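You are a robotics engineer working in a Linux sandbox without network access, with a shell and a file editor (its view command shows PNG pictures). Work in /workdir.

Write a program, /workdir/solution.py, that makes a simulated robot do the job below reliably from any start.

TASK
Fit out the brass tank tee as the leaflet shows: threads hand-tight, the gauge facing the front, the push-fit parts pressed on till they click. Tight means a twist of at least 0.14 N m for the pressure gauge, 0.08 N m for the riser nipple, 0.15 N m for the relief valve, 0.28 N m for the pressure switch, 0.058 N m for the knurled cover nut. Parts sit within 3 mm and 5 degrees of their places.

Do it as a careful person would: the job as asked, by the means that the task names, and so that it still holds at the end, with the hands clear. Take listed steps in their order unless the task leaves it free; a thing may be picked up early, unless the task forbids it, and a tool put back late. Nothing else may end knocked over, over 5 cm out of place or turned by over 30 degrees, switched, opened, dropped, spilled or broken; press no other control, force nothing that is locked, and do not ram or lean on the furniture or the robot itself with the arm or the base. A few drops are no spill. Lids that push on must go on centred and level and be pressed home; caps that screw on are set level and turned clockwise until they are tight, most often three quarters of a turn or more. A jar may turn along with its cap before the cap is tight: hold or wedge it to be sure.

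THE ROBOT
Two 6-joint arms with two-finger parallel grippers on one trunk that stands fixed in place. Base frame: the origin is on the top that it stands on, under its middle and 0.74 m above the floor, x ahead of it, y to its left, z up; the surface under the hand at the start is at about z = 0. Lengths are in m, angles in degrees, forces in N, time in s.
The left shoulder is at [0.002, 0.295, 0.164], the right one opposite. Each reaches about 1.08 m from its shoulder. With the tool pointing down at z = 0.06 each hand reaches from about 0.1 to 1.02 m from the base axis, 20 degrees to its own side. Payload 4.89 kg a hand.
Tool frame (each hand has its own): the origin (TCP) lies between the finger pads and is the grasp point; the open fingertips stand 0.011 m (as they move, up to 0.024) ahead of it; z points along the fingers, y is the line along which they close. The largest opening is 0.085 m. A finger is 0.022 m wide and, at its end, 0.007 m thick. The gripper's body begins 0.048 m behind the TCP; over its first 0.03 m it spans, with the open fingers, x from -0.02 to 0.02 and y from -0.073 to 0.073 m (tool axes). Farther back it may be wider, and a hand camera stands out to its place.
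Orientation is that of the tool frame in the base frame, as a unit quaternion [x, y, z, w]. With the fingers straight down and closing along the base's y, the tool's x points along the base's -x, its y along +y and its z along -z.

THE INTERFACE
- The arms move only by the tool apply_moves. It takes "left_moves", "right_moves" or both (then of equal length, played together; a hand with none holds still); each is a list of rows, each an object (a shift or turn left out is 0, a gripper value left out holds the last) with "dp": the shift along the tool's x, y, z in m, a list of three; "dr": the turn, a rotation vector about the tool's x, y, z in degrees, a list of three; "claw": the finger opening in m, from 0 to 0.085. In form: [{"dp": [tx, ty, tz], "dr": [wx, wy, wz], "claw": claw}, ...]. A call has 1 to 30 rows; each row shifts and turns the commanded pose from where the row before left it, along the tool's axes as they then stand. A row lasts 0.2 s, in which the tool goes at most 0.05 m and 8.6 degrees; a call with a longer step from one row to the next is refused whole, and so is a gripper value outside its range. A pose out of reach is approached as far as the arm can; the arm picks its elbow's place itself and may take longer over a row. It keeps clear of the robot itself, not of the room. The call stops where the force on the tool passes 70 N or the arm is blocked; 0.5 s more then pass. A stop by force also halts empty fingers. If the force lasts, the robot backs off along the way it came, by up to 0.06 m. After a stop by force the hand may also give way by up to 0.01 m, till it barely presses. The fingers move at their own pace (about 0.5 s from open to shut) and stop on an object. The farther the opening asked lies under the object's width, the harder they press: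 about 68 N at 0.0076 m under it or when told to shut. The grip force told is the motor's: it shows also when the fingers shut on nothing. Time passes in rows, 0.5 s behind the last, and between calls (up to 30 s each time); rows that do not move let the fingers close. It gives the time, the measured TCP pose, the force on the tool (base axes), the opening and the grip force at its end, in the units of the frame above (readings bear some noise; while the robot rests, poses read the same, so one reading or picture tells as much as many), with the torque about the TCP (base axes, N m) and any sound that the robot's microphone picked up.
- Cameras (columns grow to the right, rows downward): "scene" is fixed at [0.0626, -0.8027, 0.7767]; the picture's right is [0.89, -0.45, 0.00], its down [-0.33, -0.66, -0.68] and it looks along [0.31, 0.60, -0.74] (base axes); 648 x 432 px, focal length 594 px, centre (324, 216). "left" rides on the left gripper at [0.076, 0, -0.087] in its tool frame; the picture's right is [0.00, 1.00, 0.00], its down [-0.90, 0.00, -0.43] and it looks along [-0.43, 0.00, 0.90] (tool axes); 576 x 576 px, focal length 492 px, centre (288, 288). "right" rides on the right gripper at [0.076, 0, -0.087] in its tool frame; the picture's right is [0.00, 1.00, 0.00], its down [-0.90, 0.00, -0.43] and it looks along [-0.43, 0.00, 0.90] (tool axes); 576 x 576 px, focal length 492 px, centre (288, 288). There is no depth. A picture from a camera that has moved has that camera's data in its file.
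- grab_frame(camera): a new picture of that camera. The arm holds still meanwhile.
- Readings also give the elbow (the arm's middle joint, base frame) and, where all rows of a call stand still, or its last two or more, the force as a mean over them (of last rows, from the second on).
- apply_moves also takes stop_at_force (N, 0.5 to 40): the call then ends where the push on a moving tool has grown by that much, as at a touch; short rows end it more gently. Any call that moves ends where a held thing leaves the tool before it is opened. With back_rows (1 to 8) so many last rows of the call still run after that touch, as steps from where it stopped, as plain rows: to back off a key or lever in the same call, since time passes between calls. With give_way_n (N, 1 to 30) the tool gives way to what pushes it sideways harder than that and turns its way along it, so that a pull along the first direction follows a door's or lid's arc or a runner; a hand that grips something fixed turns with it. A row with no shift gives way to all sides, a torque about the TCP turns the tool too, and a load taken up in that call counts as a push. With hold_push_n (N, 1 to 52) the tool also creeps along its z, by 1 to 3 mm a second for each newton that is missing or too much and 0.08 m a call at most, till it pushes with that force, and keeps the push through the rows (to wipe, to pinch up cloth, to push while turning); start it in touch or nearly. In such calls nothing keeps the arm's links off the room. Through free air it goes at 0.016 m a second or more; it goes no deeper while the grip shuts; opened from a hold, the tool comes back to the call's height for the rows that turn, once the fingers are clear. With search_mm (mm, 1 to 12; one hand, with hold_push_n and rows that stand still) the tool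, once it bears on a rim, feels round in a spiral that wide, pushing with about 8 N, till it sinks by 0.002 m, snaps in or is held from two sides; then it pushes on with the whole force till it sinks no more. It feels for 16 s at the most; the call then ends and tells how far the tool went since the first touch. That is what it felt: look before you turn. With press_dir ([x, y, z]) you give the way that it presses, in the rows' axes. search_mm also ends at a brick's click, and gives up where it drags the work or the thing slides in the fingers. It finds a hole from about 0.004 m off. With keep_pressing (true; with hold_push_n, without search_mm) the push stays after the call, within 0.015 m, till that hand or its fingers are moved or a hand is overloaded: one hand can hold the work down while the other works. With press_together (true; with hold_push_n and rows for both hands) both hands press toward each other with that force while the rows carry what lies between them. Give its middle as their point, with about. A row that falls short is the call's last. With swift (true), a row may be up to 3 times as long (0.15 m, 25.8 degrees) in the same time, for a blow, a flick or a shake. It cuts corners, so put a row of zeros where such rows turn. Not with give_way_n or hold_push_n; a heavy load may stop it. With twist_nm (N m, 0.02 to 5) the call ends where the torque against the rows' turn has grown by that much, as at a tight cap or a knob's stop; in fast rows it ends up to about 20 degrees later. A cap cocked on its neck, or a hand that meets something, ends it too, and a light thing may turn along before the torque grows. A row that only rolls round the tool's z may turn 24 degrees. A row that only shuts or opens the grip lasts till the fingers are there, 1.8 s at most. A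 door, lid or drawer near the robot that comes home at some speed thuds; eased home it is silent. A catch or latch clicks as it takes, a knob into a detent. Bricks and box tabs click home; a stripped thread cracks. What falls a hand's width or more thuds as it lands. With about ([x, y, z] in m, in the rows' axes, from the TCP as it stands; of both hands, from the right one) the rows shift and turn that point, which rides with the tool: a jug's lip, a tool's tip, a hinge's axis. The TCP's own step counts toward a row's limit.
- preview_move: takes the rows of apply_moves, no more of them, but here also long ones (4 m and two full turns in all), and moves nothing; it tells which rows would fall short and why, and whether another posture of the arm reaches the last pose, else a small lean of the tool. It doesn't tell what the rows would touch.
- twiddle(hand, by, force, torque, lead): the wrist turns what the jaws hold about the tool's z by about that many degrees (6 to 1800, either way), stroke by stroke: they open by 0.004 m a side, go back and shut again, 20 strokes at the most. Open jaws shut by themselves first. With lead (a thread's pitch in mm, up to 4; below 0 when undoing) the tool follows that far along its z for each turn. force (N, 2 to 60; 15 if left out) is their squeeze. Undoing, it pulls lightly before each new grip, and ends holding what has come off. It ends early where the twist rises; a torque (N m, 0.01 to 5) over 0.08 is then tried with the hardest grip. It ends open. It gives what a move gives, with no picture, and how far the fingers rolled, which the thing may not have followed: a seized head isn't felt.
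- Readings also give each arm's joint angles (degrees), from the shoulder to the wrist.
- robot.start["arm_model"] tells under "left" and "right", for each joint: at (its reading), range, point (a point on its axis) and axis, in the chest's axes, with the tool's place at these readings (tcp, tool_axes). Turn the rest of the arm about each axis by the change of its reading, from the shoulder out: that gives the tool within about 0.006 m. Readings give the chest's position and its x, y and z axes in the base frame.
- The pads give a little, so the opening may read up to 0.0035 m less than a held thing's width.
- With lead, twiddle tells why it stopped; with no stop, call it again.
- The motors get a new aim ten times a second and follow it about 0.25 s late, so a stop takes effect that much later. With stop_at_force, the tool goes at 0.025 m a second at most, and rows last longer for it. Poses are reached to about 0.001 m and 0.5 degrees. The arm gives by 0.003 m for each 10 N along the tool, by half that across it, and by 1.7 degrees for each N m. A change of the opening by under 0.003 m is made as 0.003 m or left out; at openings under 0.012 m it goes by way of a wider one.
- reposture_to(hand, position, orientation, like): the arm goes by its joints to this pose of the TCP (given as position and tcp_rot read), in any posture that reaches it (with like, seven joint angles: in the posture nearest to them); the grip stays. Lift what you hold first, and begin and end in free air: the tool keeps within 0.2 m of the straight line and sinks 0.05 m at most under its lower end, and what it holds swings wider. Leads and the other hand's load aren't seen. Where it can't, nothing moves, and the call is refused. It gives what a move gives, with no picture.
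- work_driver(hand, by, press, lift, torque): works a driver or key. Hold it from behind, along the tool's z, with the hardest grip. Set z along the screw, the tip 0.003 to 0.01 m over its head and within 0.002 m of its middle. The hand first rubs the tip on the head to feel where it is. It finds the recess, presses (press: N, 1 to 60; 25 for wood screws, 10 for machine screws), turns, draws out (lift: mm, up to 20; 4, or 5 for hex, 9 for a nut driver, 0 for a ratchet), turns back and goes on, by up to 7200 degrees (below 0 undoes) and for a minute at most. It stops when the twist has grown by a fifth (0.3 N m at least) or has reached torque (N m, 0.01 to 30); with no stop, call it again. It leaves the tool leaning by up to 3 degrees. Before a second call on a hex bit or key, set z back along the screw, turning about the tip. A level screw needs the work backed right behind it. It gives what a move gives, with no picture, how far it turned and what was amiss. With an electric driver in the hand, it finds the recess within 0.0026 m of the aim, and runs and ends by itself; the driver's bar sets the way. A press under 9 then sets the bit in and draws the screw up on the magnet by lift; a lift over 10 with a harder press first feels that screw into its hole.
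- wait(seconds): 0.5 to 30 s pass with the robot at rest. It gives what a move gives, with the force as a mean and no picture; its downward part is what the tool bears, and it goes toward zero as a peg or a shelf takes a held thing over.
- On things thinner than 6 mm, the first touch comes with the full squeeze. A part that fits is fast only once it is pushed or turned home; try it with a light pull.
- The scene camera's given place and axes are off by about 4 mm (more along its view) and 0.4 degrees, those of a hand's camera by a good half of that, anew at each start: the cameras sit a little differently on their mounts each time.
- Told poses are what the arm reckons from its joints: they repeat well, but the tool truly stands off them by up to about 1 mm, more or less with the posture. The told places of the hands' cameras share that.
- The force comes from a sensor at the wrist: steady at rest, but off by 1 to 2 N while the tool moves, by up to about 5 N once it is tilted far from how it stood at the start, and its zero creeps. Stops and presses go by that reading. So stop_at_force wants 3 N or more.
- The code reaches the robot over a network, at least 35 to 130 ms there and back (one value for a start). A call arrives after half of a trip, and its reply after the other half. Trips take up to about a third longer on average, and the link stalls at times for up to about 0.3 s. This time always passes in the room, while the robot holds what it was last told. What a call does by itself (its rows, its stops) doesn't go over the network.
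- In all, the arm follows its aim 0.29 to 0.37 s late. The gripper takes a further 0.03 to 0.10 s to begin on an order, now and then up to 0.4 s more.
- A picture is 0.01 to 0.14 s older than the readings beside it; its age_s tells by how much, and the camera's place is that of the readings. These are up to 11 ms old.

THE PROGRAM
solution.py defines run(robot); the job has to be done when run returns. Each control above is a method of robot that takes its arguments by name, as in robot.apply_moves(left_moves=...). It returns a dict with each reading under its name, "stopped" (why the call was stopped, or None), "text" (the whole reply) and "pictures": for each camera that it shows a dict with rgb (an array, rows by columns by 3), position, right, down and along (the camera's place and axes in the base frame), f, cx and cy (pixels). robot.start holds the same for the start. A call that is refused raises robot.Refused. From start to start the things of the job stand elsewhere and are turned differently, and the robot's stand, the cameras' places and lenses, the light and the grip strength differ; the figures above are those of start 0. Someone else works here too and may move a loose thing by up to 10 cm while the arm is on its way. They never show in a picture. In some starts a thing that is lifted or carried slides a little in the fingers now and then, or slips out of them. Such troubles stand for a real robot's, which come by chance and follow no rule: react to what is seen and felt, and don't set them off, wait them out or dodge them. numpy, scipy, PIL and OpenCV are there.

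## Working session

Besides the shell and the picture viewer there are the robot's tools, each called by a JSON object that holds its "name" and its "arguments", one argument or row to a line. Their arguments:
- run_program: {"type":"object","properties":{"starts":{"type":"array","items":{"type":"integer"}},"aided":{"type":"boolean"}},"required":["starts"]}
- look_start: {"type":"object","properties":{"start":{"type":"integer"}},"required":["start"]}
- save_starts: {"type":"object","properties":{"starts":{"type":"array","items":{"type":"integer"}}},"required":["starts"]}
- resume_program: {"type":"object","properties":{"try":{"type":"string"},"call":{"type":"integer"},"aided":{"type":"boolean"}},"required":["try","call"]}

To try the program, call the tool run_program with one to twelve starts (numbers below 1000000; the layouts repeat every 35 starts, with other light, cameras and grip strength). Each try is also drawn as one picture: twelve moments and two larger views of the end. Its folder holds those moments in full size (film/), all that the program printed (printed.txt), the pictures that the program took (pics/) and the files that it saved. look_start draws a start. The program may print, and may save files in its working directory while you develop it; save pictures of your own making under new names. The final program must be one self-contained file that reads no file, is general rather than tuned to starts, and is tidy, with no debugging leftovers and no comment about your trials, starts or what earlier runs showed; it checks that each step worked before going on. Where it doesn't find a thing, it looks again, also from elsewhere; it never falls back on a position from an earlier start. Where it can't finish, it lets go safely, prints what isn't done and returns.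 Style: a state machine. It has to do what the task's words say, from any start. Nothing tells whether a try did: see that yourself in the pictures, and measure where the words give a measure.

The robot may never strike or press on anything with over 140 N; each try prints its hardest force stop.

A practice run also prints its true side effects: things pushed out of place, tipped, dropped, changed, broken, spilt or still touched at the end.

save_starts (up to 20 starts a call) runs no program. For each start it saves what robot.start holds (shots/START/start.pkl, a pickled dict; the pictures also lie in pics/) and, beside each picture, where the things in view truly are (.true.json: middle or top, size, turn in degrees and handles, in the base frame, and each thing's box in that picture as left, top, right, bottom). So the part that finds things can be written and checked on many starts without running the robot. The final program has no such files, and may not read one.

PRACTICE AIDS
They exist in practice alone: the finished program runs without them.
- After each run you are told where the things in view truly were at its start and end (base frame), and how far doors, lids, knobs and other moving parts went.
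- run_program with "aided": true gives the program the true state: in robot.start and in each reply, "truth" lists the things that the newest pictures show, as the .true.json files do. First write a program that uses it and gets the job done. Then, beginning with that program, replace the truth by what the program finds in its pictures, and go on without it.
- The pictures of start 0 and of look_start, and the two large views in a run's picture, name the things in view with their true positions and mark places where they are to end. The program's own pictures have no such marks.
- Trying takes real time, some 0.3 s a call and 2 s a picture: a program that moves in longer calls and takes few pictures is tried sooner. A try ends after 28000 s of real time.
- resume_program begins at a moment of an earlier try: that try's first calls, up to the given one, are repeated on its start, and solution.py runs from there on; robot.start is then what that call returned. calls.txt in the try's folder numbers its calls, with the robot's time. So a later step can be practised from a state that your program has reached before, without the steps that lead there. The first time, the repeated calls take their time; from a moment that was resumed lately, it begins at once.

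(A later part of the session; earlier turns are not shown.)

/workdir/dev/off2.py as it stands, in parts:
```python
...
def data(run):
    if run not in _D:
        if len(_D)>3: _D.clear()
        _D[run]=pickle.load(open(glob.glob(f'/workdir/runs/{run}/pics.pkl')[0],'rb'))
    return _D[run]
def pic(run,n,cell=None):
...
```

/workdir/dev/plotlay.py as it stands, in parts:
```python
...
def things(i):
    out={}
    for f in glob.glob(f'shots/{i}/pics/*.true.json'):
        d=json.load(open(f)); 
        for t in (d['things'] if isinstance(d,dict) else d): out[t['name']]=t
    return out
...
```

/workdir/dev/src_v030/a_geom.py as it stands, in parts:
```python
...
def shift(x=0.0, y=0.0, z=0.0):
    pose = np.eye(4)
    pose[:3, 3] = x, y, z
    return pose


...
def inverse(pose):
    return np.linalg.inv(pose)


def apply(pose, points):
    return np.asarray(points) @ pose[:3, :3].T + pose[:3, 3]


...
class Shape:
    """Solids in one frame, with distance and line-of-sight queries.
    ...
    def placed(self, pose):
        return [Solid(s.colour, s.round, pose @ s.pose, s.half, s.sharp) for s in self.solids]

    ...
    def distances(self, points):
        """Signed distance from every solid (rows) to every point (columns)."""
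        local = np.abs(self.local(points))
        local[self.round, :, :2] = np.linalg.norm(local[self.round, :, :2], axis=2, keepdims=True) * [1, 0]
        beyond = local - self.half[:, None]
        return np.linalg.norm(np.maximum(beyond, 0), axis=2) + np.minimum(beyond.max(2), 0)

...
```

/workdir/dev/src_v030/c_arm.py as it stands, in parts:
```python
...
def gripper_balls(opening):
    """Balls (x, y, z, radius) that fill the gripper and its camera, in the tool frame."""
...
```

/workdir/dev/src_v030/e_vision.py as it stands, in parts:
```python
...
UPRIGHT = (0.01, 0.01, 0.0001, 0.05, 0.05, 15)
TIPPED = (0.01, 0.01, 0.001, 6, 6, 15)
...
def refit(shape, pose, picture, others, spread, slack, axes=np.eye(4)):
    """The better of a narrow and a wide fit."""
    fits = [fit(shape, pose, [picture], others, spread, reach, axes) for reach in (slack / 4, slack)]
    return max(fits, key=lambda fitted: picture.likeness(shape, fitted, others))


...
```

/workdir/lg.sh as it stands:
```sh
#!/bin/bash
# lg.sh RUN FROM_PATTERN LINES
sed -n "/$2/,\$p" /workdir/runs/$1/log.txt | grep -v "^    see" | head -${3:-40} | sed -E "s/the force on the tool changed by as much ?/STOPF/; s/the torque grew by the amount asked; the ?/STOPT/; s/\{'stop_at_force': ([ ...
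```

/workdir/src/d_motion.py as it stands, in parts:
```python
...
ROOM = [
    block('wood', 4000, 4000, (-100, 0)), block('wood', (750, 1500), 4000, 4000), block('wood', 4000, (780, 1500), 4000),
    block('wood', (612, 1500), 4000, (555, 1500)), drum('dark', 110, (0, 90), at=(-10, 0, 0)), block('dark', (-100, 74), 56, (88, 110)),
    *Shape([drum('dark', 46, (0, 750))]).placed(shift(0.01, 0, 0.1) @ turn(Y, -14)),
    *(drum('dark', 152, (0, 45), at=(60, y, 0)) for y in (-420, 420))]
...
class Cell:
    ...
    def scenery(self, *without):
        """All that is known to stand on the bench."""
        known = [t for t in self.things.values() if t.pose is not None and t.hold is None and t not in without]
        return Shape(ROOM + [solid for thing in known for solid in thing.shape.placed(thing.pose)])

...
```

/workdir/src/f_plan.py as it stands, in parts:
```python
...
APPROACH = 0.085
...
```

```bash
cd /workdir; grep -h -E "^(release|unscrew) " runs/035_*/log.txt | cut -c1-100 | grep -v -E "valve|pipe|cap|nut|nipple"; ./lg.sh 035_start40 "^pick switch" 48 170
```

```text
release gauge left t=312 real=325 lag-0.9 h1.7 w0.0232
release relief right t=607 real=621 lag-0.7 h1.8 w0.0253
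release switch right t=771 real=782 lag-0.4 h1.7 w0.0460
release cover left t=920 real=931 lag-0.1 h-0.9 w0.0560
release gauge left t=400 real=378 lag-0.0 h1.7 w0.0232
release relief right t=676 real=656 lag-0.7 h2.4 w0.0251
release switch right t=842 real=820 lag5.4 h1.7 w0.0459
release cover right t=883 real=861 lag-0.3 h-0.4 w0.0559
release gauge left t=285 real=294 lag-0.6 h1.7 w0.0231
release relief right t=553 real=562 lag-0.4 h1.5 w0.0252
release switch right t=718 real=725 lag-0.8 h2.3 w0.0460
release cover right t=760 real=774 lag0.1 h-0.8 w0.0560
release gauge left t=286 real=290 lag-0.3 h1.6 w0.0232
release relief left t=540 real=540 lag-0.3 h2.1 w0.0252
release switch right t=710 real=708 lag4.6 h1.7 w0.0461
release cover right t=745 real=745 lag-0.1 h-0.8 w0.0560
pick switch right t=679 real=659 
 fit 46 L0.60 s0.65 [0.6 0.3 0. ] [-0. 0. 0.] [ 245.8 -490. 20. ] y0.0  true [0.246,-0.49,0.064] y0 t0 z0.02
 fit 47 L0.41 s0.58 [0.2 0.3 0. ] [ 0. -0. -0.1] [ 245.9 -489.6 20. ] y-0.1  true [0.246,-0.49,0.064] y0 t0 z0.02
carry switch right t=698 real=677 lag-0.0 h-72.0 w0.0459
 fit 48 L0.45 s0.63 [-0.1 0.2 -0.9] [ 0. -0. -0.] [ 265.4 -160.7 234.8] y0.2  true [0.266,-0.16,0.278] y0 t0 z0.234
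 fit 48 L0.47 s0.62 [ 0.6 0.2 -1.7] [-0. 0.9 0. ] [ 265.4 -161.6 235.4] y0.2 up[-0. -0.02 1. ] true [0.266,-0.16,0.278] y0 t0 z0.234
 fit 48 L0.28 s0.41 [-2.7 -0. -7.4] [-0. -5.9 -0. ] [ 265.7 -159.3 234.7] y0.3 up[-0. 0.1 0.99] true [0.266,-0.16,0.278] y0 t0 z0.234
start_thread switch right t=704 real=685 lag0.2 h49.6 w0.0459
 . r {hold_push_n: 8,press_dir: [0.17393249840816788,-0.0004194515944641796,0.9847574879420073]} p[0.2656,-0.1638,0.221] r-70.1 F[-0.8,0.2,5.8] M0.02 w0.0459 
 . r t0.3 p[0.2648,-0.164,0.221] r-55.2 F[-1.5,0.2,5.6] M0.07 w0.0459 
 . r f18 p[0.2647,-0.1639,0.221] r-55.0 F[0.1,-0.7,-4.7] M0.05 w0.0459 STOPF
tighten switch right t=714 real=695 lag-14.0 h4.2 w0.0459
 . r t0.33599999999999997 p[0.2654,-0.1592,0.2195] r96.3 F[-0.7,7.6,0.2] M0.03 w0.0459 
 . r t0.33599999999999997 p[0.2661,-0.1591,0.2192] r129.9 F[2.5,10.9,0.0] M0.03 w0.0459 
 . r t0.33599999999999997 p[0.266,-0.159,0.2192] r131.3 F[2.5,6.4,1.9] M-0.01 w0.0459 
 . r t0.33599999999999997 p[0.2666,-0.1595,0.2191] r165.6 F[4.5,7.2,0.1] M0.0 w0.0459 
 . r t0.33599999999999997 p[0.2661,-0.1607,0.219] r95.3 F[2.8,-10.1,1.6] M-0.03 w0.0459 
 . r t0.33599999999999997 p[0.2656,-0.1608,0.2189] r128.7 F[-1.4,-9.1,1.3] M0.04 w0.0459 
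 . r t0.33599999999999997 p[0.2656,-0.1608,0.2189] r131.1 F[-1.7,-9.4,0.9] M0.05 w0.0459 
 . r t0.33599999999999997 p[0.2651,-0.1605,0.2188] r166.1 F[-4.4,-6.7,0.1] M0.04 w0.0459 
 . r t0.33599999999999997 p[0.2657,-0.1597,0.218] r95.9 F[0.2,7.2,0.0] M0.06 w0.0459 
 . r t0.33599999999999997 p[0.2661,-0.1597,0.2179] r128.6 F[0.9,6.4,0.4] M0.04 w0.0459 
 . r t0.33599999999999997 p[0.2661,-0.1597,0.2179] r130.8 F[1.0,6.6,0.0] M0.04 w0.0459 
 . r t0.33599999999999997 p[0.2663,-0.1596,0.2177] r166.4 F[3.4,2.9,-0.3] M0.05 w0.0459 
 . r t0.33599999999999997 p[0.2659,-0.1602,0.2183] r95.6 F[0.0,0.8,0.1] M0.04 w0.0459 
 . r t0.33599999999999997 p[0.2658,-0.1602,0.2182] r128.6 F[0.3,1.2,0.0] M0.05 w0.0459 
 . r t0.33599999999999997 p[0.2658,-0.1602,0.2182] r131.1 F[0.5,0.7,0.1] M0.05 w0.0459 
 . r t0.33599999999999997 p[0.2658,-0.1602,0.218] r165.9 F[0.4,0.9,0.1] M0.06 w0.0459 
 . r t0.33599999999999997 p[0.2659,-0.1605,0.2178] r95.6 F[0.5,-5.5,0.6] M0.06 w0.0459 
 . r t0.33599999999999997 p[0.2655,-0.1605,0.2176] r128.3 F[0.6,-5.0,0.8] M0.04 w0.0459 
 . r t0.33599999999999997 p[0.2654,-0.1605,0.2176] r130.8 F[0.2,-4.9,0.5] M0.05 w0.0459 
 . r t0.33599999999999997 p[0.2653,-0.1605,0.2174] r166.0 F[-2.5,-1.7,1.2] M0.05 w0.0459 
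 . r t0.33599999999999997 p[0.2655,-0.1598,0.2172] r95.5 F[0.0,1.3,0.1] M0.14 w0.0459 
 . r t0.33599999999999997 p[0.2656,-0.1597,0.2172] r111.7 F[-0.1,0.9,-0.3] M0.05 w0.0459 STOPT
 . r t1.0 p[0.2656,-0.1597,0.2172] r111.8 F[0.1,0.4,-0.2] M0.47 w0.0459 
 . r t1.0 p[0.2656,-0.1597,0.2172] r112.7 F[0.2,0.2,-0.1] M0.51 w0.0459 
release switch right t=842 real=820 lag5.4 h1.7 w0.0459
check switch right t=845 real=822 
 fit 49 L0.45 s0.63 [ 0.1 -1.1 0. ] [0. 0. 5.5] [ 265.7 -161.3 164. ] y5.5  true [0.266,-0.16,0.208] y6 t0 z0.164
find cover right t=845 real=824 
choose_grip cover None t=845 real=824 
 plan True grip [ 0. 0. 45.] y90.0 up[ 0. 0. -1.] goal [ 265.6 -160.2 192. ] y5.5 
pick cover right t=845 real=824 
 fit 50 L0.81 s0.81 [ 0.1 0. -0. ] [-0. -0. 0.1] [ 503.5 -587.2 -0. ] y-113.9  true [0.504,-0.587,0.026] y-114 t0 z0.0
 fit 51 L0.56 s0.68 [ 0.1 0.4 -0. ] [-0. 0. 0.] [ 503.6 -586.8 -0.1] y-113.9  true [0.504,-0.587,0.026] y-114 t0 z0.0
carry cover right t=867 real=842 lag60.6 h-120.4 w0.0559
 fit 52 L0.73 s0.86 [0.1 0.2 0.3] [-0. 0.1 -0. ] [ 265.8 -160. 261.7] y5.2  true [0.266,-0.16,0.288] y5 t0 z0.262
 fit 52 L0.76 s0.89 [0.2 0.2 0.4] [-0. 0.2 -0.1] [ 265.8 -160.1 261.6] y5.3  true [0.266,-0.16,0.288] y5 t0 z0.262
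```

```bash
cd /workdir; sed -n '/^find pipe/,$p' runs/035_start40/log.txt | cut -c1-170 | head -30; cd dev; python3 - <<'E'
from off2 import *
d=data('035_start40')
print([ (i,p['state']) for i,p in enumerate(d['pics']) if p['state'] and p['state'][1]=='pipe'][:6], len(d['pics']))
E
```

```text
find pipe right t=1244 real=1244 
choose_grip pipe None t=1244 real=1244 
  plan True grip [ 0.  0. 98.] y-45.0 up[ 0.  0. -1.] goal [ 265.6 -325.2  140. ] y45.1 up[0. 0. 1.]
pick pipe right t=1244 real=1244 
    fit 70 L0.00 s0.92 [ 0.6  0.2 -0. ] [-0.  0.  0.] [ 360.5 -490.     6. ] y0.0 up[-0. -0.  1.] true [0.361, -0.49, 0.061] y0 t0 z0.006
SETBACK pick the pipe is no longer where it was true [0.361, -0.49, 0.061] y0 t0 z0.006
recover pipe right t=1248 real=1248 
find pipe right t=1252 real=1250 
    see pipe 86 ['0.41 [ 316 -616]', '0.33 [ 315 -621]'] 0.2s
    see pipe 96 ['0.53 [ 331 -575]'] 0.1s
    see pipe 109 ['0.16 [  51 -718]'] 0.2s
    see pipe 128 ['0.48 [ 329 -578]', '0.36 [ 313 -632]', '0.21 [ 294 -686]'] 0.2s
SETBACK find the pipe was not found true [0.361, -0.49, 0.061] y0 t0 z0.006
recover pipe None t=1672 real=1539 
find pipe None t=1672 real=1539 
    see pipe 157 ['0.29 [ 308 -618]'] 0.0s
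    see pipe 160 ['0.54 [ 330 -577]'] 0.1s
SETBACK find the pipe was not found true [0.361, -0.49, 0.061] y0 t0 z0.006
recover pipe None t=2081 real=1861 
find pipe None t=2081 real=1861 
    see pipe 207 ['0.28 [ 321 -603]'] 0.1s
    see pipe 210 ['0.64 [ 360 -552]', '0.58 [ 360 -574]'] 0.1s
    see pipe 213 ['0.58 [ 333 -575]'] 0.1s
    see pipe 219 ['0.62 [ 358 -547]', '0.57 [ 357 -584]'] 0.1s
    see pipe 225 ['0.52 [ 331 -577]'] 0.1s
SETBACK find the pipe was not found true [0.361, -0.49, 0.061] y0 t0 z0.006
recover pipe None t=2518 real=2240 
find pipe None t=2518 real=2240 
    see pipe 260 ['0.21 [  62 -177]'] 0.1s
    . r {} p[0.5094, 0.0866, 0.3693] r156.4 F[0.1, 1.1, 0.7] M0.01 w0.0397 the arm was blocked (forearm on somethin ['stops so far: 1']
[(70, ('pick', 'pipe')), (71, ('find', 'pipe')), (72, ('find', 'pipe')), (73, ('find', 'pipe')), (74, ('find', 'pipe')), (75, ('find', 'pipe'))] 318
```

```bash
cd /workdir; for r in 035_start39 035_start49 035_start68 030_start48; do echo == $r; ./lg.sh $r "^start_thread switch" 60 130 | sed '/^check/,$d' | (head -5; echo ...; tail -7); ./lg.sh $r "^start_thread nipple" 90 130 | sed '/^check/,$d' | tail -4; done 2>&1 | sed -E 's/press_dir[^}]*//' ; for r in 035_start39 035_start49 035_start68 030_start48; do echo == $r;  ./lg.sh $r "^start_thread switch" 60 130 | sed '/^check/,$d' | tail -7; done
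```

```text
== 035_start39
start_thread switch right t=634 real=650 lag0.0 h49.6 w0.0460
 . r {hold_push_n: 8,} p[0.3158,-0.1099,0.2194] r-59.
 . r t0.3 p[0.3159,-0.1099,0.2194] r-45.4 F[-0.8,-0.7,5.6] M0.05 w0.046 
 . r f18 p[0.3158,-0.11,0.2194] r-45.4 F[1.2,0.7,-3.7] M0.05 w0.046 STOPF
tighten switch right t=644 real=659 lag-13.6 h4.2 w0.0460
...
 . l t1.0 p[0.3153,-0.1103,0.1618] r69.4 F[0.1,0.2,0.0] M0.12 w0.0137 
 . l t1.0 p[0.3153,-0.1103,0.1618] r68.4 F[0.0,0.3,-0.1] M0.11 w0.0137 
 . l t1.0 p[0.3153,-0.1103,0.1618] r67.6 F[0.0,0.2,0.1] M0.18 w0.0137 
release nipple left t=454 real=477 lag332.5 h1.8 w0.0137
== 035_start49
start_thread switch right t=581 real=593 lag0.1 h49.7 w0.0460
 . r {hold_push_n: 8,} p[0.266,-0.1631,0.2215] r-70.4 F[-
 . r t0.3 p[0.2655,-0.1629,0.2212] r-55.4 F[-1.1,0.9,2.6] M0.06 w0.046 
 . r f18 p[0.2654,-0.1628,0.2213] r-55.3 F[-0.2,-0.2,-5.4] M0.04 w0.046 STOPF
tighten switch right t=590 real=604 lag-13.7 h4.2 w0.0460
...
 . r t0.119 p[0.2662,-0.1598,0.1617] r-84.0 F[0.0,0.7,0.2] M-0.15 w0.0133 STOPT
 . r t1.0 p[0.2662,-0.1598,0.1617] r-83.7 F[0.0,0.4,0.3] M0.15 w0.0133 
 . r t1.0 p[0.2662,-0.1597,0.1617] r-82.5 F[-0.2,0.7,0.3] M0.23 w0.0133 
release nipple right t=426 real=436 lag-9.6 h1.7 w0.0133
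== 035_start68
start_thread switch right t=574 real=577 lag-0.0 h50.5 w0.0461
 . r {hold_push_n: 8,} p[0.3163,-0.0086,0.2206] r-48.1
 . r t0.3 p[0.3164,-0.0088,0.2206] r-34.6 F[-1.3,3.8,3.6] M0.07 w0.0461 
 . r f18 p[0.3164,-0.0087,0.2206] r-34.5 F[0.1,0.8,-4.5] M0.07 w0.0461 STOPF
tighten switch right t=584 real=587 lag-13.7 h4.2 w0.0461
...
 . l t0.119 p[0.3152,-0.011,0.1622] r92.8 F[-1.5,-1.2,-0.4] M-0.16 w0.0136 STOPT
 . l t1.0 p[0.3152,-0.011,0.1622] r92.7 F[-0.9,-1.5,-0.5] M0.14 w0.0136 
 . l t1.0 p[0.3152,-0.0109,0.1622] r92.1 F[-0.7,-1.3,-0.4] M0.34 w0.0136 
release nipple left t=415 real=417 lag-0.9 h2.2 w0.0136
== 030_start48
start_thread switch right t=1075 real=1057
 . r {hold_push_n: 8,} p[0.3163,-0.1083,0.2234] r-57.8 
 . r t0.3 p[0.3164,-0.1085,0.2233] r-44.1 F[-0.7,2.8,6.2] M0.03 w0.046 
 . r f18 p[0.3164,-0.1083,0.2233] r-44.0 F[0.4,0.7,-4.1] M0.02 w0.046 STOPF
tighten switch right t=1084 real=1069
...
 . l t0.119 p[0.3154,-0.1104,0.162] r-166.1 F[0.4,-1.2,-3.6] M0.0 w0.0133 
 . l t0.119 p[0.3153,-0.1102,0.1618] r117.1 F[-0.2,-0.6,-0.1] M0.06 w0.0133 
 . l t0.119 p[0.3153,-0.1102,0.1617] r95.1 F[0.8,-0.6,0.1] M-0.17 w0.0133 STOPT
release nipple left t=906 real=879
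== 035_start39
 . r t0.33599999999999997 p[0.316,-0.11,0.2179] r131.4 F[2.0,4.3,0.9] M0.06 w0.046 
 . r t0.33599999999999997 p[0.316,-0.11,0.2178] r133.8 F[2.3,4.7,0.8] M0.06 w0.046 
 . r t0.33599999999999997 p[0.3162,-0.1102,0.2177] r166.3 F[2.6,4.4,1.0] M0.06 w0.046 
 . r t0.33599999999999997 p[0.3161,-0.1105,0.2173] r98.7 F[-0.9,-3.9,2.4] M0.19 w0.046 
 . r t0.33599999999999997 p[0.3158,-0.1106,0.2172] r121.4 F[0.5,-0.1,1.4] M0.09 w0.046 STOPT
 . r t1.0 p[0.3158,-0.1106,0.2172] r121.5 F[0.8,-0.2,1.4] M0.53 w0.046 
release switch right t=771 real=782 lag-0.4 h1.7 w0.0460
== 035_start49
 . r t0.33599999999999997 p[0.2661,-0.1597,0.2174] r128.4 F[0.3,0.6,-0.1] M0.05 w0.046 
 . r t0.33599999999999997 p[0.266,-0.1596,0.2174] r130.8 F[0.3,0.7,-0.1] M0.05 w0.046 
 . r t0.33599999999999997 p[0.2661,-0.1598,0.2173] r166.3 F[4.8,2.3,-1.3] M0.06 w0.046 
 . r t0.33599999999999997 p[0.266,-0.1602,0.2179] r95.8 F[1.6,-3.4,0.2] M0.19 w0.046 
 . r t0.33599999999999997 p[0.266,-0.16,0.2178] r118.5 F[0.3,0.0,0.0] M0.07 w0.046 STOPT
 . r t1.0 p[0.266,-0.16,0.2178] r118.5 F[0.1,-0.2,0.2] M0.55 w0.046 
release switch right t=718 real=725 lag-0.8 h2.3 w0.0460
== 035_start68
 . r t0.33599999999999997 p[0.3162,-0.0104,0.2179] r144.7 F[-2.1,-3.4,0.5] M0.07 w0.0461 
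 . r t0.33599999999999997 p[0.316,-0.0103,0.2178] r166.0 F[-2.4,-3.2,-0.2] M0.07 w0.0461 
 . r t0.33599999999999997 p[0.3161,-0.01,0.2173] r109.3 F[0.1,0.1,-0.1] M0.17 w0.0461 
 . r t0.33599999999999997 p[0.3161,-0.0099,0.2172] r126.5 F[0.3,0.3,0.1] M0.04 w0.0461 STOPT
 . r t1.0 p[0.3161,-0.0099,0.2172] r126.5 F[0.2,0.3,0.1] M0.24 w0.0461 
 . r t1.0 p[0.3161,-0.01,0.2172] r127.1 F[0.5,0.0,0.1] M0.53 w0.0461 
release switch right t=710 real=708 lag4.6 h1.7 w0.0461
== 030_start48
 . r t0.33599999999999997 p[0.3164,-0.1098,0.2155] r99.1 F[0.1,-1.5,-0.2] M0.03 w0.046 
 . r t0.33599999999999997 p[0.3163,-0.1098,0.2154] r131.8 F[0.5,-1.3,0.0] M0.05 w0.046 
 . r t0.33599999999999997 p[0.3162,-0.1097,0.2154] r134.1 F[1.1,-3.7,-0.1] M0.03 w0.046 
 . r t0.33599999999999997 p[0.3162,-0.1098,0.2153] r166.0 F[0.3,-0.6,-0.1] M0.02 w0.046 
 . r t0.33599999999999997 p[0.3157,-0.1095,0.2154] r98.9 F[-1.0,3.3,-0.4] M0.17 w0.046 
 . r t0.33599999999999997 p[0.3159,-0.1094,0.2153] r121.4 F[0.1,-0.3,0.0] M0.1 w0.046 STOPT
release switch right t=1213 real=1207
```

```bash
cd /workdir; for r in 035_start39 035_start40 035_start49 035_start68 030_start48 030_start39; do echo == $r; grep -A1 "^check nipple" runs/$r/log.txt | grep -o "true.*";  grep -B2 "^release nipple" runs/$r/log.txt | grep -o "r-\?[0-9.]* F.*M[-0-9.]*" | tr '\n' ' '; grep "^END" runs/$r/log.txt | grep -o "'nipple': '[^']*'\|'switch': '[^']*'"; grep -A1 "^start_thread nipple" runs/$r/log.txt | head -1;  grep "plan True" runs/$r/log.txt | sed -n 2p | grep -o "goal.*"; done; ./lg.sh 035_start40 "^tighten gauge" 40 130 | sed '/^check/,$d' | tail -8;  ./lg.sh 035_start40 "^tighten relief" 40 130 | sed '/^check/,$d' | tail -8; ./lg.sh 035_start40 "^tighten nipple" 40 130 | sed '/^check/,$d' | tail -8
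```

```text
== 035_start39
true [0.316, -0.11, 0.122] y-45 t0 z0.072
r68.4 F[0.0, 0.3, -0.1] M0.11 r67.6 F[0.0, 0.2, 0.1] M0.18 'nipple': 'true [0.316, -0.11, 0.122] y-44 t0 z0.072'
'switch': 'true [0.316, -0.11, 0.208] y-180 t0 z0.164'
start_thread nipple left t=338 real=354 lag0.1 h50.2 w0.0131
goal [ 315.9 -110.4   72. ] y-45.0 up[-0. -0.  1.]
== 035_start40
true [0.266, -0.16, 0.122] y-46 t0 z0.072
r-92.8 F[0.3, 0.2, -0.1] M0.14 r-92.2 F[0.1, 0.2, -0.1] M0.24 'nipple': 'true [0.266, -0.16, 0.122] y-46 t0 z0.072'
'switch': 'true [0.266, -0.16, 0.208] y6 t0 z0.164'
start_thread nipple right t=439 real=415 lag0.2 h50.0 w0.0135
goal [ 265.6 -160.2   72. ] y-45.0 up[-0. -0.  1.]
== 035_start49
true [0.266, -0.16, 0.122] y-52 t0 z0.072
r-83.7 F[0.0, 0.4, 0.3] M0.15 r-82.5 F[-0.2, 0.7, 0.3] M0.23 'nipple': 'true [0.266, -0.16, 0.122] y-52 t0 z0.072'
'switch': 'true [0.266, -0.16, 0.208] y0 t0 z0.164'
start_thread nipple right t=324 real=330 lag-0.0 h50.3 w0.0137
goal [ 266. -160.   72.] y-44.9 up[0. 0. 1.]
== 035_start68
true [0.316, -0.01, 0.122] y-45 t0 z0.072
r92.7 F[-0.9, -1.5, -0.5] M0.14 r92.1 F[-0.7, -1.3, -0.4] M0.34 'nipple': 'true [0.316, -0.01, 0.122] y-45 t0 z0.072'
'switch': 'true [0.316, -0.01, 0.208] y-175 t0 z0.164'
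start_thread nipple left t=313 real=318 lag0.0 h50.5 w0.0136
goal [316.6  -9.4  72. ] y-44.8 up[-0.  0.  1.]
== 030_start48
true [0.316, -0.11, 0.122] y0 t0 z0.072
r117.1 F[-0.2, -0.6, -0.1] M0.06 r95.1 F[0.8, -0.6, 0.1] M-0.17 'nipple': 'true [0.316, -0.11, 0.122] y0 t0 z0.072'
'switch': 'true [0.316, -0.11, 0.208] y-180 t0 z0.164'
start_thread nipple left t=802 real=763
goal [316.7 -24.8  72. ] y-0.1 up[0. 0. 1.]
== 030_start39
true [0.316, -0.11, 0.122] y-45 t0 z0.072
r113.3 F[0.0, 0.7, 0.3] M0.02 r88.3 F[0.0, 0.3, 0.3] M-0.14 'nipple': 'true [0.316, -0.11, 0.122] y-45 t0 z0.072'
'switch': 'true [0.316, -0.11, 0.208] y-180 t0 z0.164'
start_thread nipple left t=300 real=296
goal [ 315.9 -110.5   72. ] y-45.0 up[-0. -0.  1.]
 . l t0.22399999999999998 p[0.2666,-0.0748,0.1351] r-47.5 F[3.1,-2.0,-0.1] M0.01 w0.0227 
 . l t0.22399999999999998 p[0.2666,-0.0748,0.135] r-49.8 F[3.5,-2.2,0.3] M0.02 w0.0227 
 . l t0.22399999999999998 p[0.2661,-0.0751,0.1348] r-166.1 F[0.6,-0.5,-3.0] M-0.03 w0.0227 
 . l t0.22399999999999998 p[0.2665,-0.0743,0.1344] r-166.3 F[-2.8,2.1,-0.4] M0.02 w0.0227 
 . l t0.22399999999999998 p[0.2666,-0.0747,0.1348] r-15.0 F[0.4,0.0,0.3] M0.06 w0.0227 
 . l t0.22399999999999998 p[0.2666,-0.0748,0.1347] r-37.2 F[-0.1,0.3,0.3] M0.0 w0.0232 STOPT
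 . l t1.0 p[0.2666,-0.0748,0.1347] r-37.2 F[-0.3,-0.2,-0.1] M0.47 w0.0232 
release gauge left t=400 real=378 lag-0.0 h1.7 w0.0232
 . r t0.23099999999999998 p[0.265,-0.2455,0.1543] r-38.4 F[-1.9,-2.2,0.6] M0.01 w0.0248 
 . r t0.23099999999999998 p[0.265,-0.2455,0.1543] r-35.9 F[-1.9,-2.4,1.1] M0.02 w0.0248 
 . r t0.23099999999999998 p[0.2663,-0.2448,0.1533] r165.6 F[1.3,3.7,-0.1] M-0.02 w0.0248 
 . r t0.23099999999999998 p[0.2655,-0.245,0.1535] r-11.4 F[0.5,0.5,0.4] M0.07 w0.0248 
 . r t0.23099999999999998 p[0.2655,-0.2449,0.1534] r11.3 F[0.0,0.6,0.1] M-0.08 w0.0251 STOPT
 . r t1.0 p[0.2655,-0.2449,0.1534] r11.4 F[0.1,0.6,0.2] M0.22 w0.0251 
 . r t1.0 p[0.2655,-0.2449,0.1534] r11.4 F[0.2,-0.5,0.2] M0.75 w0.0251 
release relief right t=676 real=656 lag-0.7 h2.4 w0.0251
 . r t1.0 p[0.2654,-0.1595,0.1613] r-98.2 F[0.0,0.6,-0.1] M0.14 w0.0132 
 . r t1.0 p[0.2654,-0.1595,0.1613] r-97.1 F[-0.2,0.3,0.0] M0.15 w0.0132 
 . r t1.0 p[0.2654,-0.1595,0.1613] r-95.9 F[0.0,0.2,0.0] M0.15 w0.0132 
 . r t1.0 p[0.2655,-0.1595,0.1613] r-95.1 F[-0.3,0.3,0.2] M0.13 w0.0132 
 . r t1.0 p[0.2655,-0.1595,0.1613] r-94.1 F[0.0,0.0,-0.3] M0.15 w0.0132 
 . r t1.0 p[0.2655,-0.1595,0.1613] r-92.8 F[0.3,0.2,-0.1] M0.14 w0.0132 
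 . r t1.0 p[0.2655,-0.1595,0.1613] r-92.2 F[0.1,0.2,-0.1] M0.24 w0.0132 
release nipple right t=548 real=533 lag-1.8 h1.3 w0.0132
```

```bash
cd /workdir/dev; python3 off2.py 360 4 035_start40 70:pipe:f 70:pipe 71:pipe:f 71:pipe 86:pipe:f 96:pipe:f 210:pipe:f 317:pipe:f; tail -5 ../runs/035_start40/log.txt | cut -c1-250
```

```text
SETBACK find the pipe was not found true [0.361, -0.49, 0.061] y0 t0 z0.006
recover pipe None t=3063 real=2704 
find pipe None t=3063 real=2704 
finish pipe None t=3063 real=2704 
END {'cover': 'true [0.266, -0.16, 0.218] y5 t0 z0.192', 'gauge': 'true [0.267, -0.075, 0.11] y0 t0 z0.072', 'relief': 'true [0.263, -0.245, 0.109] y0 t0 z0.072', 'nipple': 'true [0.266, -0.16, 0.122] y-46 t0 z0.072', 'valve': 'true [0.258, -0.325, 0
```

View /workdir/viz/m.png

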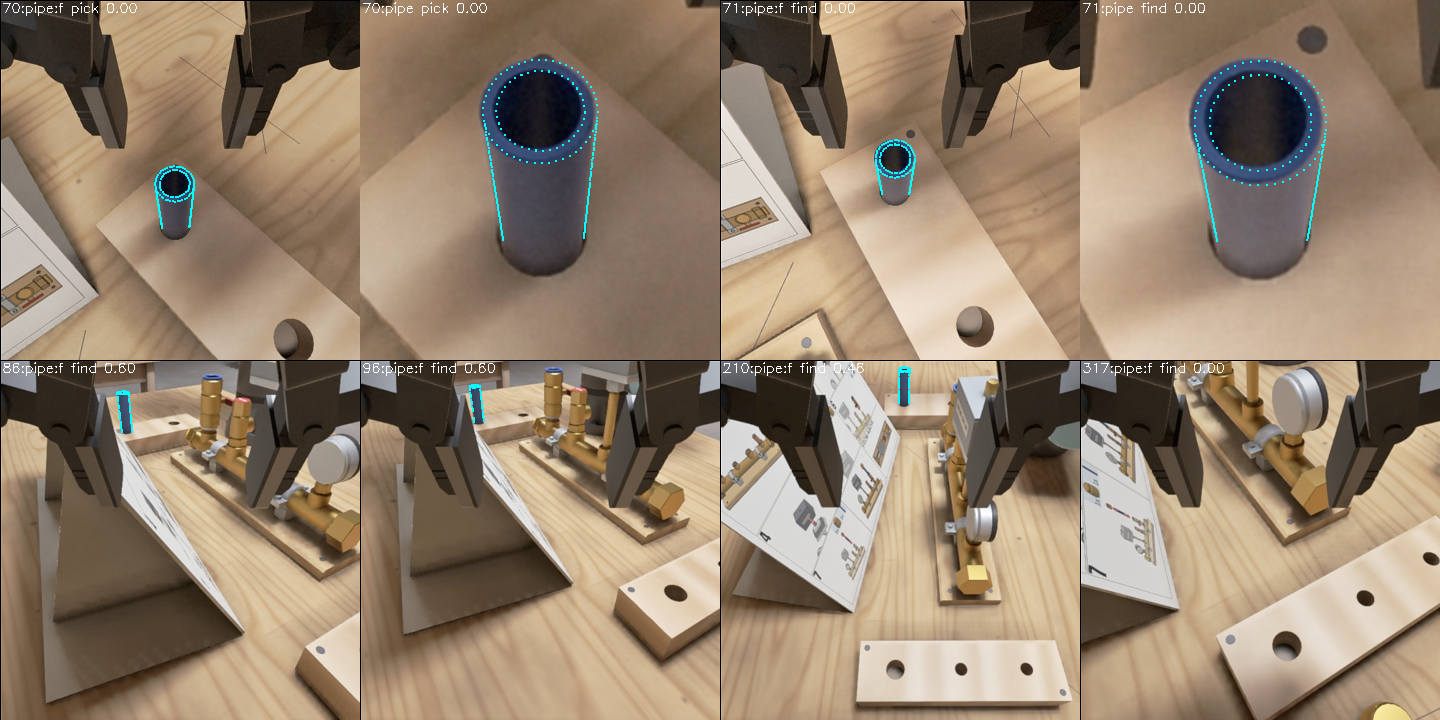

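```bash
cd /workdir; grep -n -A3 "blocked" runs/035_start40/log.txt | cut -c1-260; grep -n -i -B2 -A2 "block" runs/035_start40/calls.txt | cut -c1-260 | head; tail -3 runs/035_start40/calls.txt | cut -c1-200; ls runs/035_start40; echo; for r in 68 49 39; do echo == $r; grep -B4 -A0 "^SETBACK" runs/035_start$r/log.txt | grep -v "^    see" | sed -E 's/the force on the tool changed by as much/STOPF/; s/ +/ /g' | cut -c1-200; done
```

```text
306:    . r {} p[0.5094, 0.0866, 0.3693] r156.4 F[0.1, 1.1, 0.7] M0.01 w0.0397 the arm was blocked (forearm on somethin ['stops so far: 1']
307-    see pipe 279 ['0.62 [ 327 -601]'] 0.1s
308-    see pipe 281 ['0.42 [ 319 -595]'] 0.1s
309-    see pipe 285 ['0.54 [ 333 -569]'] 0.1s
1239 3068.6 s apply_moves
1240 3075.2 s apply_moves
1241 3077.0 s apply_moves
calls.txt
film
film.png
log.txt
pics
pics.pkl
printed.txt
solution.py

== 68
find nut right t=748 real=748 
choose_grip nut None t=748 real=748 
 plan True grip [ 0. 0. 28.] y-56.0 up[ 0. 0. -1.] goal [316.6 -9.4 244. ] y4.9 up[0. 0. 1.]
pick nut left t=748 real=748 
SETBACK pick no free way for the left arm true [0.216, -0.427, 0.008] y-173 t0 z0.0
--
choose_grip nut None t=756 real=754 
 plan True grip [ 0. 0. 28.] y-116.0 up[ 0. 0. -1.] goal [316.6 -9.4 244. ] y94.9 up[0. 0. 1.]
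pick nut left t=756 real=754 
 fit 44 L0.67 s0.75 [-0.4 0.1 0. ] [0. 0. 0.] [ 216.6 -426.5 -0. ] y-4.0 up[-0. 0. 1.] true [0.216, -0.427, 0.008] y-173 t0 z0.0
SETBACK pick the fingers met something true [0.158, -0.37, 0.008] y-173 t0 z0.0
--
find valve left t=1060 real=1095 
choose_grip valve None t=1060 real=1095 
 plan False grip [-2.6 9.2 71.5] y105.6 up[ 0.87 0. -0.5 ] goal [ 465.5 -550.5 -0.1] y-150.0 up[0. 0. 1.]
pick valve right t=1060 real=1095 
SETBACK pick the right arm did not get there: out of reach true [0.411, 0.455, 0.019] y-144 t90 z-0.011
== 49
 plan False grip [-2. 8.8 66. ] y-77.4 up[-1. 0. -0.] goal [554.5 190.2 16.8] y-70.3 up[-0.22 0.98 -0. ]
pick valve left t=967 real=1017 
 fit 49 L0.59 s0.75 [-0.1 -0.3 -0.4] [ 0.3 2.4 -0.1] [360. -30.9 16.3] y-100.0 up[-0.26 0.97 0. ] true [0.345, -0.069, 0.019] y-100 t90 z-0.011
 . l {'stop_at_force': 8} p[0.3495, -0.096, 0.031] r-53.5 F[0.3, 0.8, 0.9] M0.03 w0.052 STOPF 
SETBACK pick the fingers met something true [0.345, -0.069, 0.019] y-100 t90 z-0.011
== 39
carry gauge left t=194 real=198 lag0.2 h29.0 w0.0228
 fit 31 L0.00 s0.48 [-0.8 -0. 0.9] [-0. 0. 0.] [315.3 -26.6 141.1] y0.2 up[-0. 0. 1.] true [0.316, -0.025, 0.18] y0 t0 z0.142
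 fit 31 L0.00 s0.56 [-1.8 0.1 3.4] [ 0. -0.4 -0. ] [315.4 -27.6 138.6] y0.2 up[-0. -0.01 1. ] true [0.316, -0.025, 0.18] y0 t0 z0.142
 fit 31 L0.00 s0.48 [ 0.2 0. -1.2] [-0. 1.3 0. ] [315.3 -25.6 136.2] y0.1 up[-0. 0.02 1. ] true [0.316, -0.025, 0.18] y0 t0 z0.142
SETBACK carry it does not sit right in the fingers true [0.316, -0.025, 0.18] y0 t0 z0.142
--
choose_grip cover None t=802 real=813 
 plan False grip [-0. -1.5 51.3] y90.0 up[-0.77 0. -0.64] goal [ 465.7 -700.5 -0.1] y-150.0 up[0. 0. 1.]
pick cover right t=802 real=814 
 fit 47 L0.54 s0.60 [-0.1 0.3 -0. ] [-0. -0. -0.3] [ 165.8 -324.9 -0.1] y-149.0 up[-0. 0. 1.] true [0.166, -0.325, 0.026] y-149 t0 z0.0
SETBACK pick the fingers met something true [0.166, -0.325, 0.026] y-149 t0 z0.0
--
choose_grip cover None t=819 real=833 
 plan False grip [-0. -1.5 61.3] y90.0 up[-0.77 0. -0.64] goal [ 515.7 -700.5 -0.1] y-150.0 up[0. 0. 1.]
pick cover right t=819 real=833 
 fit 49 L0.60 s0.65 [-0.2 0.4 -0. ] [ 0. -0. -0.3] [ 165.9 -325. -0.2] y-149.0 up[0. 0. 1.] true [0.166, -0.325, 0.026] y-149 t0 z0.0
SETBACK pick the fingers met something true [0.166, -0.325, 0.026] y-149 t0 z0.0
--
pick valve left t=1135 real=1175 
 fit 60 L0.57 s0.69 [-0. 0.2 0.6] [-0.9 -0.2 0.1] [179.7 238.8 17.2] y160.7 up[-0.1 1. -0.01] true [0.141, 0.256, 0.019] y167 t90 z-0.011
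 fit 61 L0.44 s0.64 [-0.2 -0.4 -0.7] [-3.7 1.4 -0.1] [179.5 238.4 16.5] y165.3 up[-0.03 1. -0. ] true [0.141, 0.256, 0.019] y167 t90 z-0.011
 . l {} p[0.167, 0.242, 0.0994] r-2.4 F[0.3, 0.9, -0.8] M0.02 w0.0116 the held thing left the tool; the comman 
SETBACK pick the valve slipped out of the fingers true [0.15, 0.273, 0.019] y-162 t90 z-0.011
--
 fit 68 L0.61 s0.74 [-0.4 0.2 -0. ] [-0. -0. 1.1] [167.8 -3.1 0. ] y-59.9 up[0. 0. 1.] true [0.164, 0.004, 0.041] y-60 t0 z0.0
 fit 69 L0.66 s0.76 [-0.2 -0.1 -0. ] [-0. -0. 0.] [167.6 -3.2 0. ] y-59.8 up[0. 0. 1.] true [0.164, 0.004, 0.041] y-60 t0 z0.0
carry valve right t=1235 real=1267 lag300.2 h-10.3 w0.0348
 . r {} p[0.1751, 0.0083, 0.289] r56.3 F[0.9, 0.2, 1.0] M0.0 w0.0 the held thing left the tool; the comman ['heard: thud, thud']
SETBACK carry the valve slipped out of the fingers true [0.158, 0.26, 0.027] y-77 t88 z-0.006
--
 plan False grip [-1.8 -6.8 74.4] y75.1 up[-0.64 0. -0.77] goal [418.7 351.1 -0. ] y30.0 up[0. 0. 1.]
pick valve left t=1268 real=1301 
 fit 73 L0.73 s0.78 [-0.3 0.3 -0.2] [ 0. -0.2 0.1] [165.3 306.1 16.8] y-75.6 up[-0.26 -0.97 -0. ] true [0.183, 0.268, 0.019] y-76 t90 z-0.011
 . l {'stop_at_force': 8} p[0.1843, 0.2315, 0.0251] r-20.2 F[-0.3, -0.7, 1.2] M-0.15 w0.0524 STOPF 
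SETBACK pick the fingers met something true [0.183, 0.268, 0.019] y-76 t90 z-0.011
```

```bash
cd /workdir/dev; python3 off2.py 360 4 035_start39 31:gauge 32:gauge:r 30:gauge:r 29:gauge:r 61:valve:r 74:valve 035_start49 49:valve:r 50:valve; python3 - <<'E'
from off2 import *
d=data('035_start40')
for i in range(258,282):
    p=d['pics'][i]; r=p['reply']
    if p['hand']=='right': print(i,round(r['t']),r['right_position'],r['right_joint angles'],r['left_joint angles'][:4])
E
```

```text
258 2528 [0.2527, -0.4182, 0.3622] [-37.2, -53.0, 0.0, 118.1, 74.1, 93.8, 22.6] [17.2, 19.1, 0.0, 95.1]
259 2534 [0.5043, -0.5356, 0.3627] [-34.1, -2.6, 0.0, 88.5, 76.9, 85.4, -154.2] [17.2, 19.1, 0.0, 95.1]
261 2588 [0.4683, -0.4897, 0.3626] [-31.5, -9.2, 0.0, 94.4, 76.5, 85.3, -152.0] [-35.1, -20.1, 0.0, 104.9]
263 2596 [0.5414, -0.6759, 0.4194] [-37.6, -6.6, 0.0, 96.1, 115.4, 100.2, -159.7] [-4.2, -13.1, 0.0, 99.6]
264 2606 [0.2531, -0.4853, 0.2954] [-31.1, -34.4, 0.0, 121.2, 74.0, 111.9, 121.2] [-4.2, -13.1, 0.0, 99.6]
265 2615 [0.5127, -0.4101, 0.3628] [-19.6, -4.8, 0.0, 90.9, 78.5, 83.5, -140.1] [-4.2, -13.1, 0.0, 99.6]
266 2617 [0.4756, -0.4528, 0.3621] [-26.7, -9.3, 0.0, 94.7, 77.1, 84.4, -147.1] [-4.2, -13.1, 0.0, 99.6]
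267 2619 [0.5201, -0.4191, 0.3625] [-20.4, -3.7, 0.0, 89.8, 78.5, 83.6, -140.8] [-4.3, -13.1, 0.0, 99.6]
268 2637 [-0.2241, -0.2974, 0.3628] [136.8, -22.9, 0.0, 104.4, 74.2, 96.9, 137.4] [-4.2, -13.1, 0.0, 99.6]
269 2648 [0.3058, -0.0011, 0.3622] [48.5, -0.2, 0.0, 87.7, 84.3, 99.7, 108.7] [-4.2, -13.1, 0.0, 99.6]
271 2664 [0.5191, -0.3536, 0.3622] [-12.4, -3.9, 0.0, 90.4, 79.9, 83.0, -132.6] [40.9, -40.9, 0.0, 108.5]
272 2666 [0.3785, -0.2721, 0.4138] [9.7, -18.7, 0.0, 95.6, 75.3, 99.9, -80.1] [40.9, -40.9, 0.0, 108.5]
273 2669 [0.5255, -0.3269, 0.3619] [-9.1, -2.6, 0.0, 89.2, 80.3, 82.5, -129.5] [40.9, -40.9, 0.0, 108.5]
274 2676 [0.3347, -0.0526, 0.4139] [30.7, -8.5, 0.0, 88.5, 80.2, 80.1, 90.8] [40.9, -40.9, 0.0, 108.5]
275 2683 [0.3797, -0.0238, 0.4145] [31.0, -1.3, 0.0, 82.0, 81.1, 80.3, 91.1] [40.9, -40.9, 0.0, 108.5]
277 2704 [0.5782, -0.5167, 0.2297] [-30.9, 14.9, 0.0, 88.0, 80.7, 78.3, -153.0] [-34.7, -48.0, 0.0, 117.4]
280 2715 [0.3577, -0.5827, 0.1717] [-34.1, -8.3, 0.0, 125.0, 104.0, 114.8, -61.3] [15.2, 4.5, 0.0, 83.0]
```

View /workdir/viz/m.png

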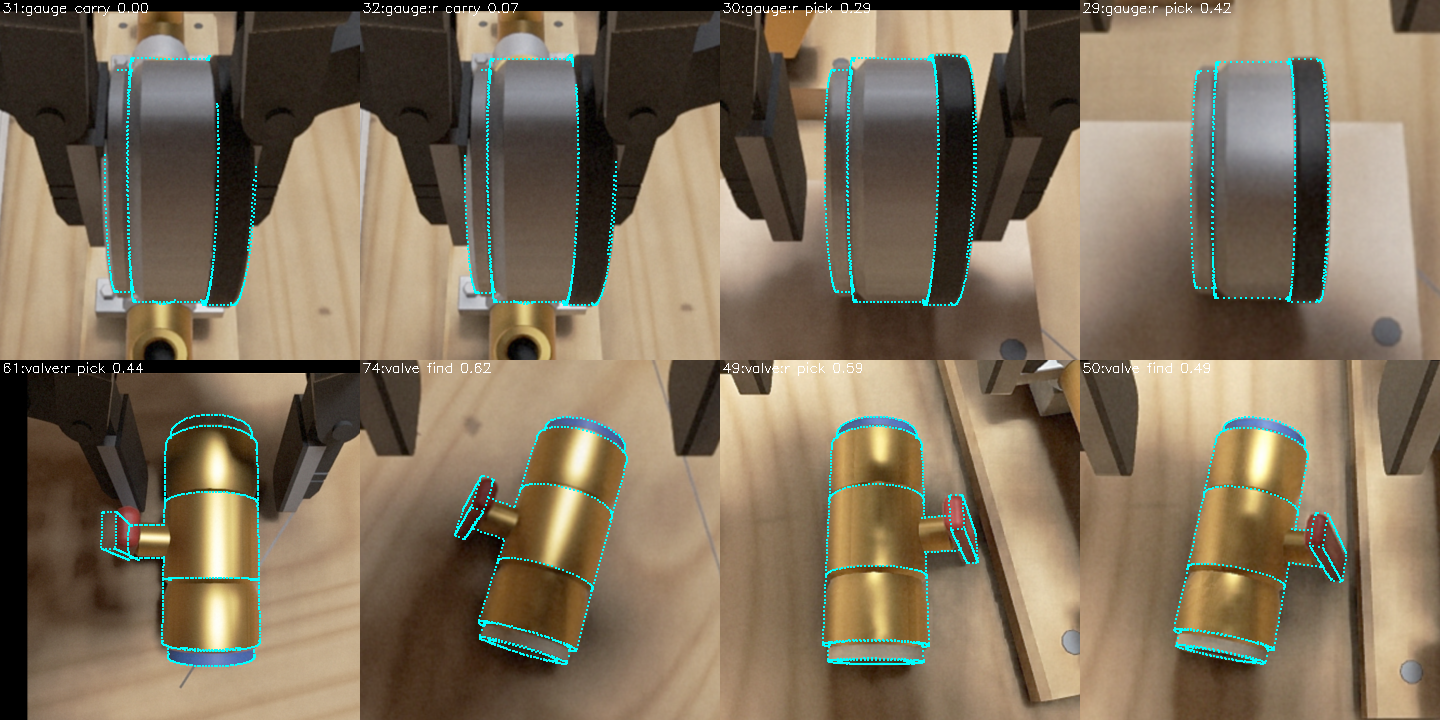

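```bash
cd /workdir/dev; cat > near.py <<'E'
from off2 import *
def near(run,n,pos,opening,part,h=None):
    cell,P=pic(run,n); t=cell.things[part]
    old=t.pose; new=refit(t.shape,old,P,cell.scenery(t),UPRIGHT if old[2,2]>.99 else TIPPED,.006)
    tool=new@inverse(old)@P.tool; print('target',(tool@shift(z=APPROACH))[:3,3]*1000,'axes x',tool[:3,0],'y',tool[:3,1],'z',tool[:3,2]); tool[:3,3]=pos; t.pose=new
    b=gripper_balls(opening); c=apply(tool,b[:,:3]); out=[]
    for k,th in [('room',None),*cell.things.items()]:
        S=Shape(ROOM) if th is None else th.pose is not None and Shape(th.shape.placed(th.pose))
        if S:
            d=S.distances(c)-b[:,3]; i,j=np.unravel_index(d.argmin(),d.shape); out.append((round(d.min()*1000,1),k,int(i),(b[j]*1000).round().tolist()))
    for o in sorted(out)[:3]: print('  ',o)
if __name__=='__main__':
    near('035_start49',49,[0.3495,-0.096,0.031],.052,'valve')
    near('035_start39',73,[0.1843,0.2315,0.0251],.0524,'valve')
E
python3 near.py; cat ../runs/035_start49/log.txt | sed -n '/^SETBACK pick the fingers/,$p' | head -12 | cut -c1-180
```

```text
target [349.3951 -96.1348  25.081 ] axes x [ 0.1753  0.9845 -0.0018] y [ 0.9837 -0.1752 -0.0397] z [-0.0394  0.0052 -0.9992]
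   (np.float64(3.2), 'tee', 0, [-7.0, -30.0, 16.0, 4.0])
   (np.float64(7.2), 'valve', 8, [5.0, -33.0, -1.0, 8.0])
   (np.float64(8.8), 'gauge', 3, [0.0, -47.0, -70.0, 20.0])
target [183.6617 234.2543  23.3866] axes x [-0.1551  0.6197  0.7693] y [0.9712 0.2383 0.0038] z [-0.181   0.7477 -0.6389]
   (np.float64(5.0), 'room', 0, [-7.0, -30.0, 16.0, 4.0])
   (np.float64(8.1), 'valve', 4, [-7.0, -30.0, 8.0, 4.0])
   (np.float64(12.9), 'left rack', 0, [0.0, 0.0, -100.0, 42.0])
SETBACK pick the fingers met something true [0.345, -0.069, 0.019] y-100 t90 z-0.011
recover valve left t=984 real=1029 
find valve left t=986 real=1030 
    see valve 50 ['0.61 [360 -31]', '0.61 [360 -31]', '0.61 [360 -31]'] 5.8s
  located valve 50 [360.3 -30.6  16.5] y-100.6 up[-0.3   0.95 -0.  ] true [0.345, -0.069, 0.019] y-100 t90 z-0.011
choose_grip valve None t=991 real=1041 
  plan False grip [-2.7  8.6 17. ] y-72.7 up[-1.  0. -0.] goal [575.9 140.4  16.7] y-100.6 up[-0.3   0.95 -0.  ]
pick valve left t=991 real=1041 
    fit 51 L0.59 s0.75 [ 0.1 -0.3  0.2] [-0.5 -2.2 -0. ] [360.3 -30.8  16.6] y-100.5 up[-0.26  0.97 -0.  ] true [0.345, -0.069, 0.019] y-100 t90 z-0.011
    fit 52 L0.57 s0.80 [-0.1  0.3 -0. ] [-0.1 -1.   0. ] [360.2 -30.5  16.6] y-100.8 up[-0.24  0.97 -0.  ] true [0.345, -0.069, 0.019] y-100 t90 z-0.011
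carry valve left t=1011 real=1056 lag-2.0 h72.2 w0.0341
    fit 53 L0.43 s0.76 [ 0.  -0.5  0.2] [ 0.  -0.  -0.1] [575.4 140.4  86.8] y-100.4 up[-0.29  0.96 -0.  ] true [0.561, 0.101, 0.09] y-99 t90 z0.059
```

```bash
cd /workdir; awk '$2>2530 && $2<2592' runs/035_start40/calls.txt | tr '\n' ';'; cd dev; python3 - <<'E'
from off2 import *
d=data('035_start40')
for i in range(259,263):
    p=d['pics'][i]; r=p['reply']
    print(i,p['hand'],round(r['t'],1),r['left_position'],r['left_joint angles'],r['right_position'])
E
python3 off2.py 480 3 035_start40 260:pipe:f 261:pipe:f 269:pipe:f; ls ../runs/035_start40/film ../runs/035_start40/pics | head -20
```

```text
1047 2534.2 s apply_moves;1048 2534.3 s grab_frame;1049 2539.9 s apply_moves;1050 2543.4 s apply_moves;1051 2546.1 s apply_moves;1052 2548.3 s apply_moves;1053 2550.7 s apply_moves;1054 2553.9 s apply_moves;1055 2556.2 s apply_moves;1056 2561.9 s apply_moves;1057 2564.7 s apply_moves;1058 2567.0 s apply_moves;1059 2567.2 s grab_frame;1060 2571.4 s apply_moves;1061 2576.7 s apply_moves;1062 2579.5 s apply_moves;1063 2582.0 s apply_moves;1064 2583.2 s apply_moves;1065 2587.5 s apply_moves;1066 2587.7 s grab_frame;259 right 2534.2 [0.5388, 0.0271, 0.1754] [17.2, 19.1, 0.0, 95.1, 108.3, 65.6, -104.0] [0.5043, -0.5356, 0.3627]
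260 left 2567.0 [0.2004, -0.3116, 0.4142] [69.3, 30.7, 0.0, 43.6, 84.1, 91.6, -170.8] [0.4151, -0.3174, 0.3556]
261 right 2587.5 [0.4195, 0.5075, 0.3562] [-35.1, -20.1, 0.0, 104.9, 84.8, 89.8, -0.1] [0.4683, -0.4897, 0.3626]
262 left 2592.7 [0.4638, 0.2747, 0.3621] [-4.2, -13.1, 0.0, 99.6, 85.7, 80.4, -94.1] [0.4682, -0.4895, 0.3627]
../runs/035_start40/film:
00_0s.png
01_56s.png
02_159s.png
03_261s.png
04_412s.png
05_800s.png
06_988s.png
07_1366s.png
08_1688s.png
09_2090s.png
10_2853s.png
11_3077s.png

../runs/035_start40/pics:
000_left.json
000_left.png
000_right.json
000_right.png
000_scene.json
```

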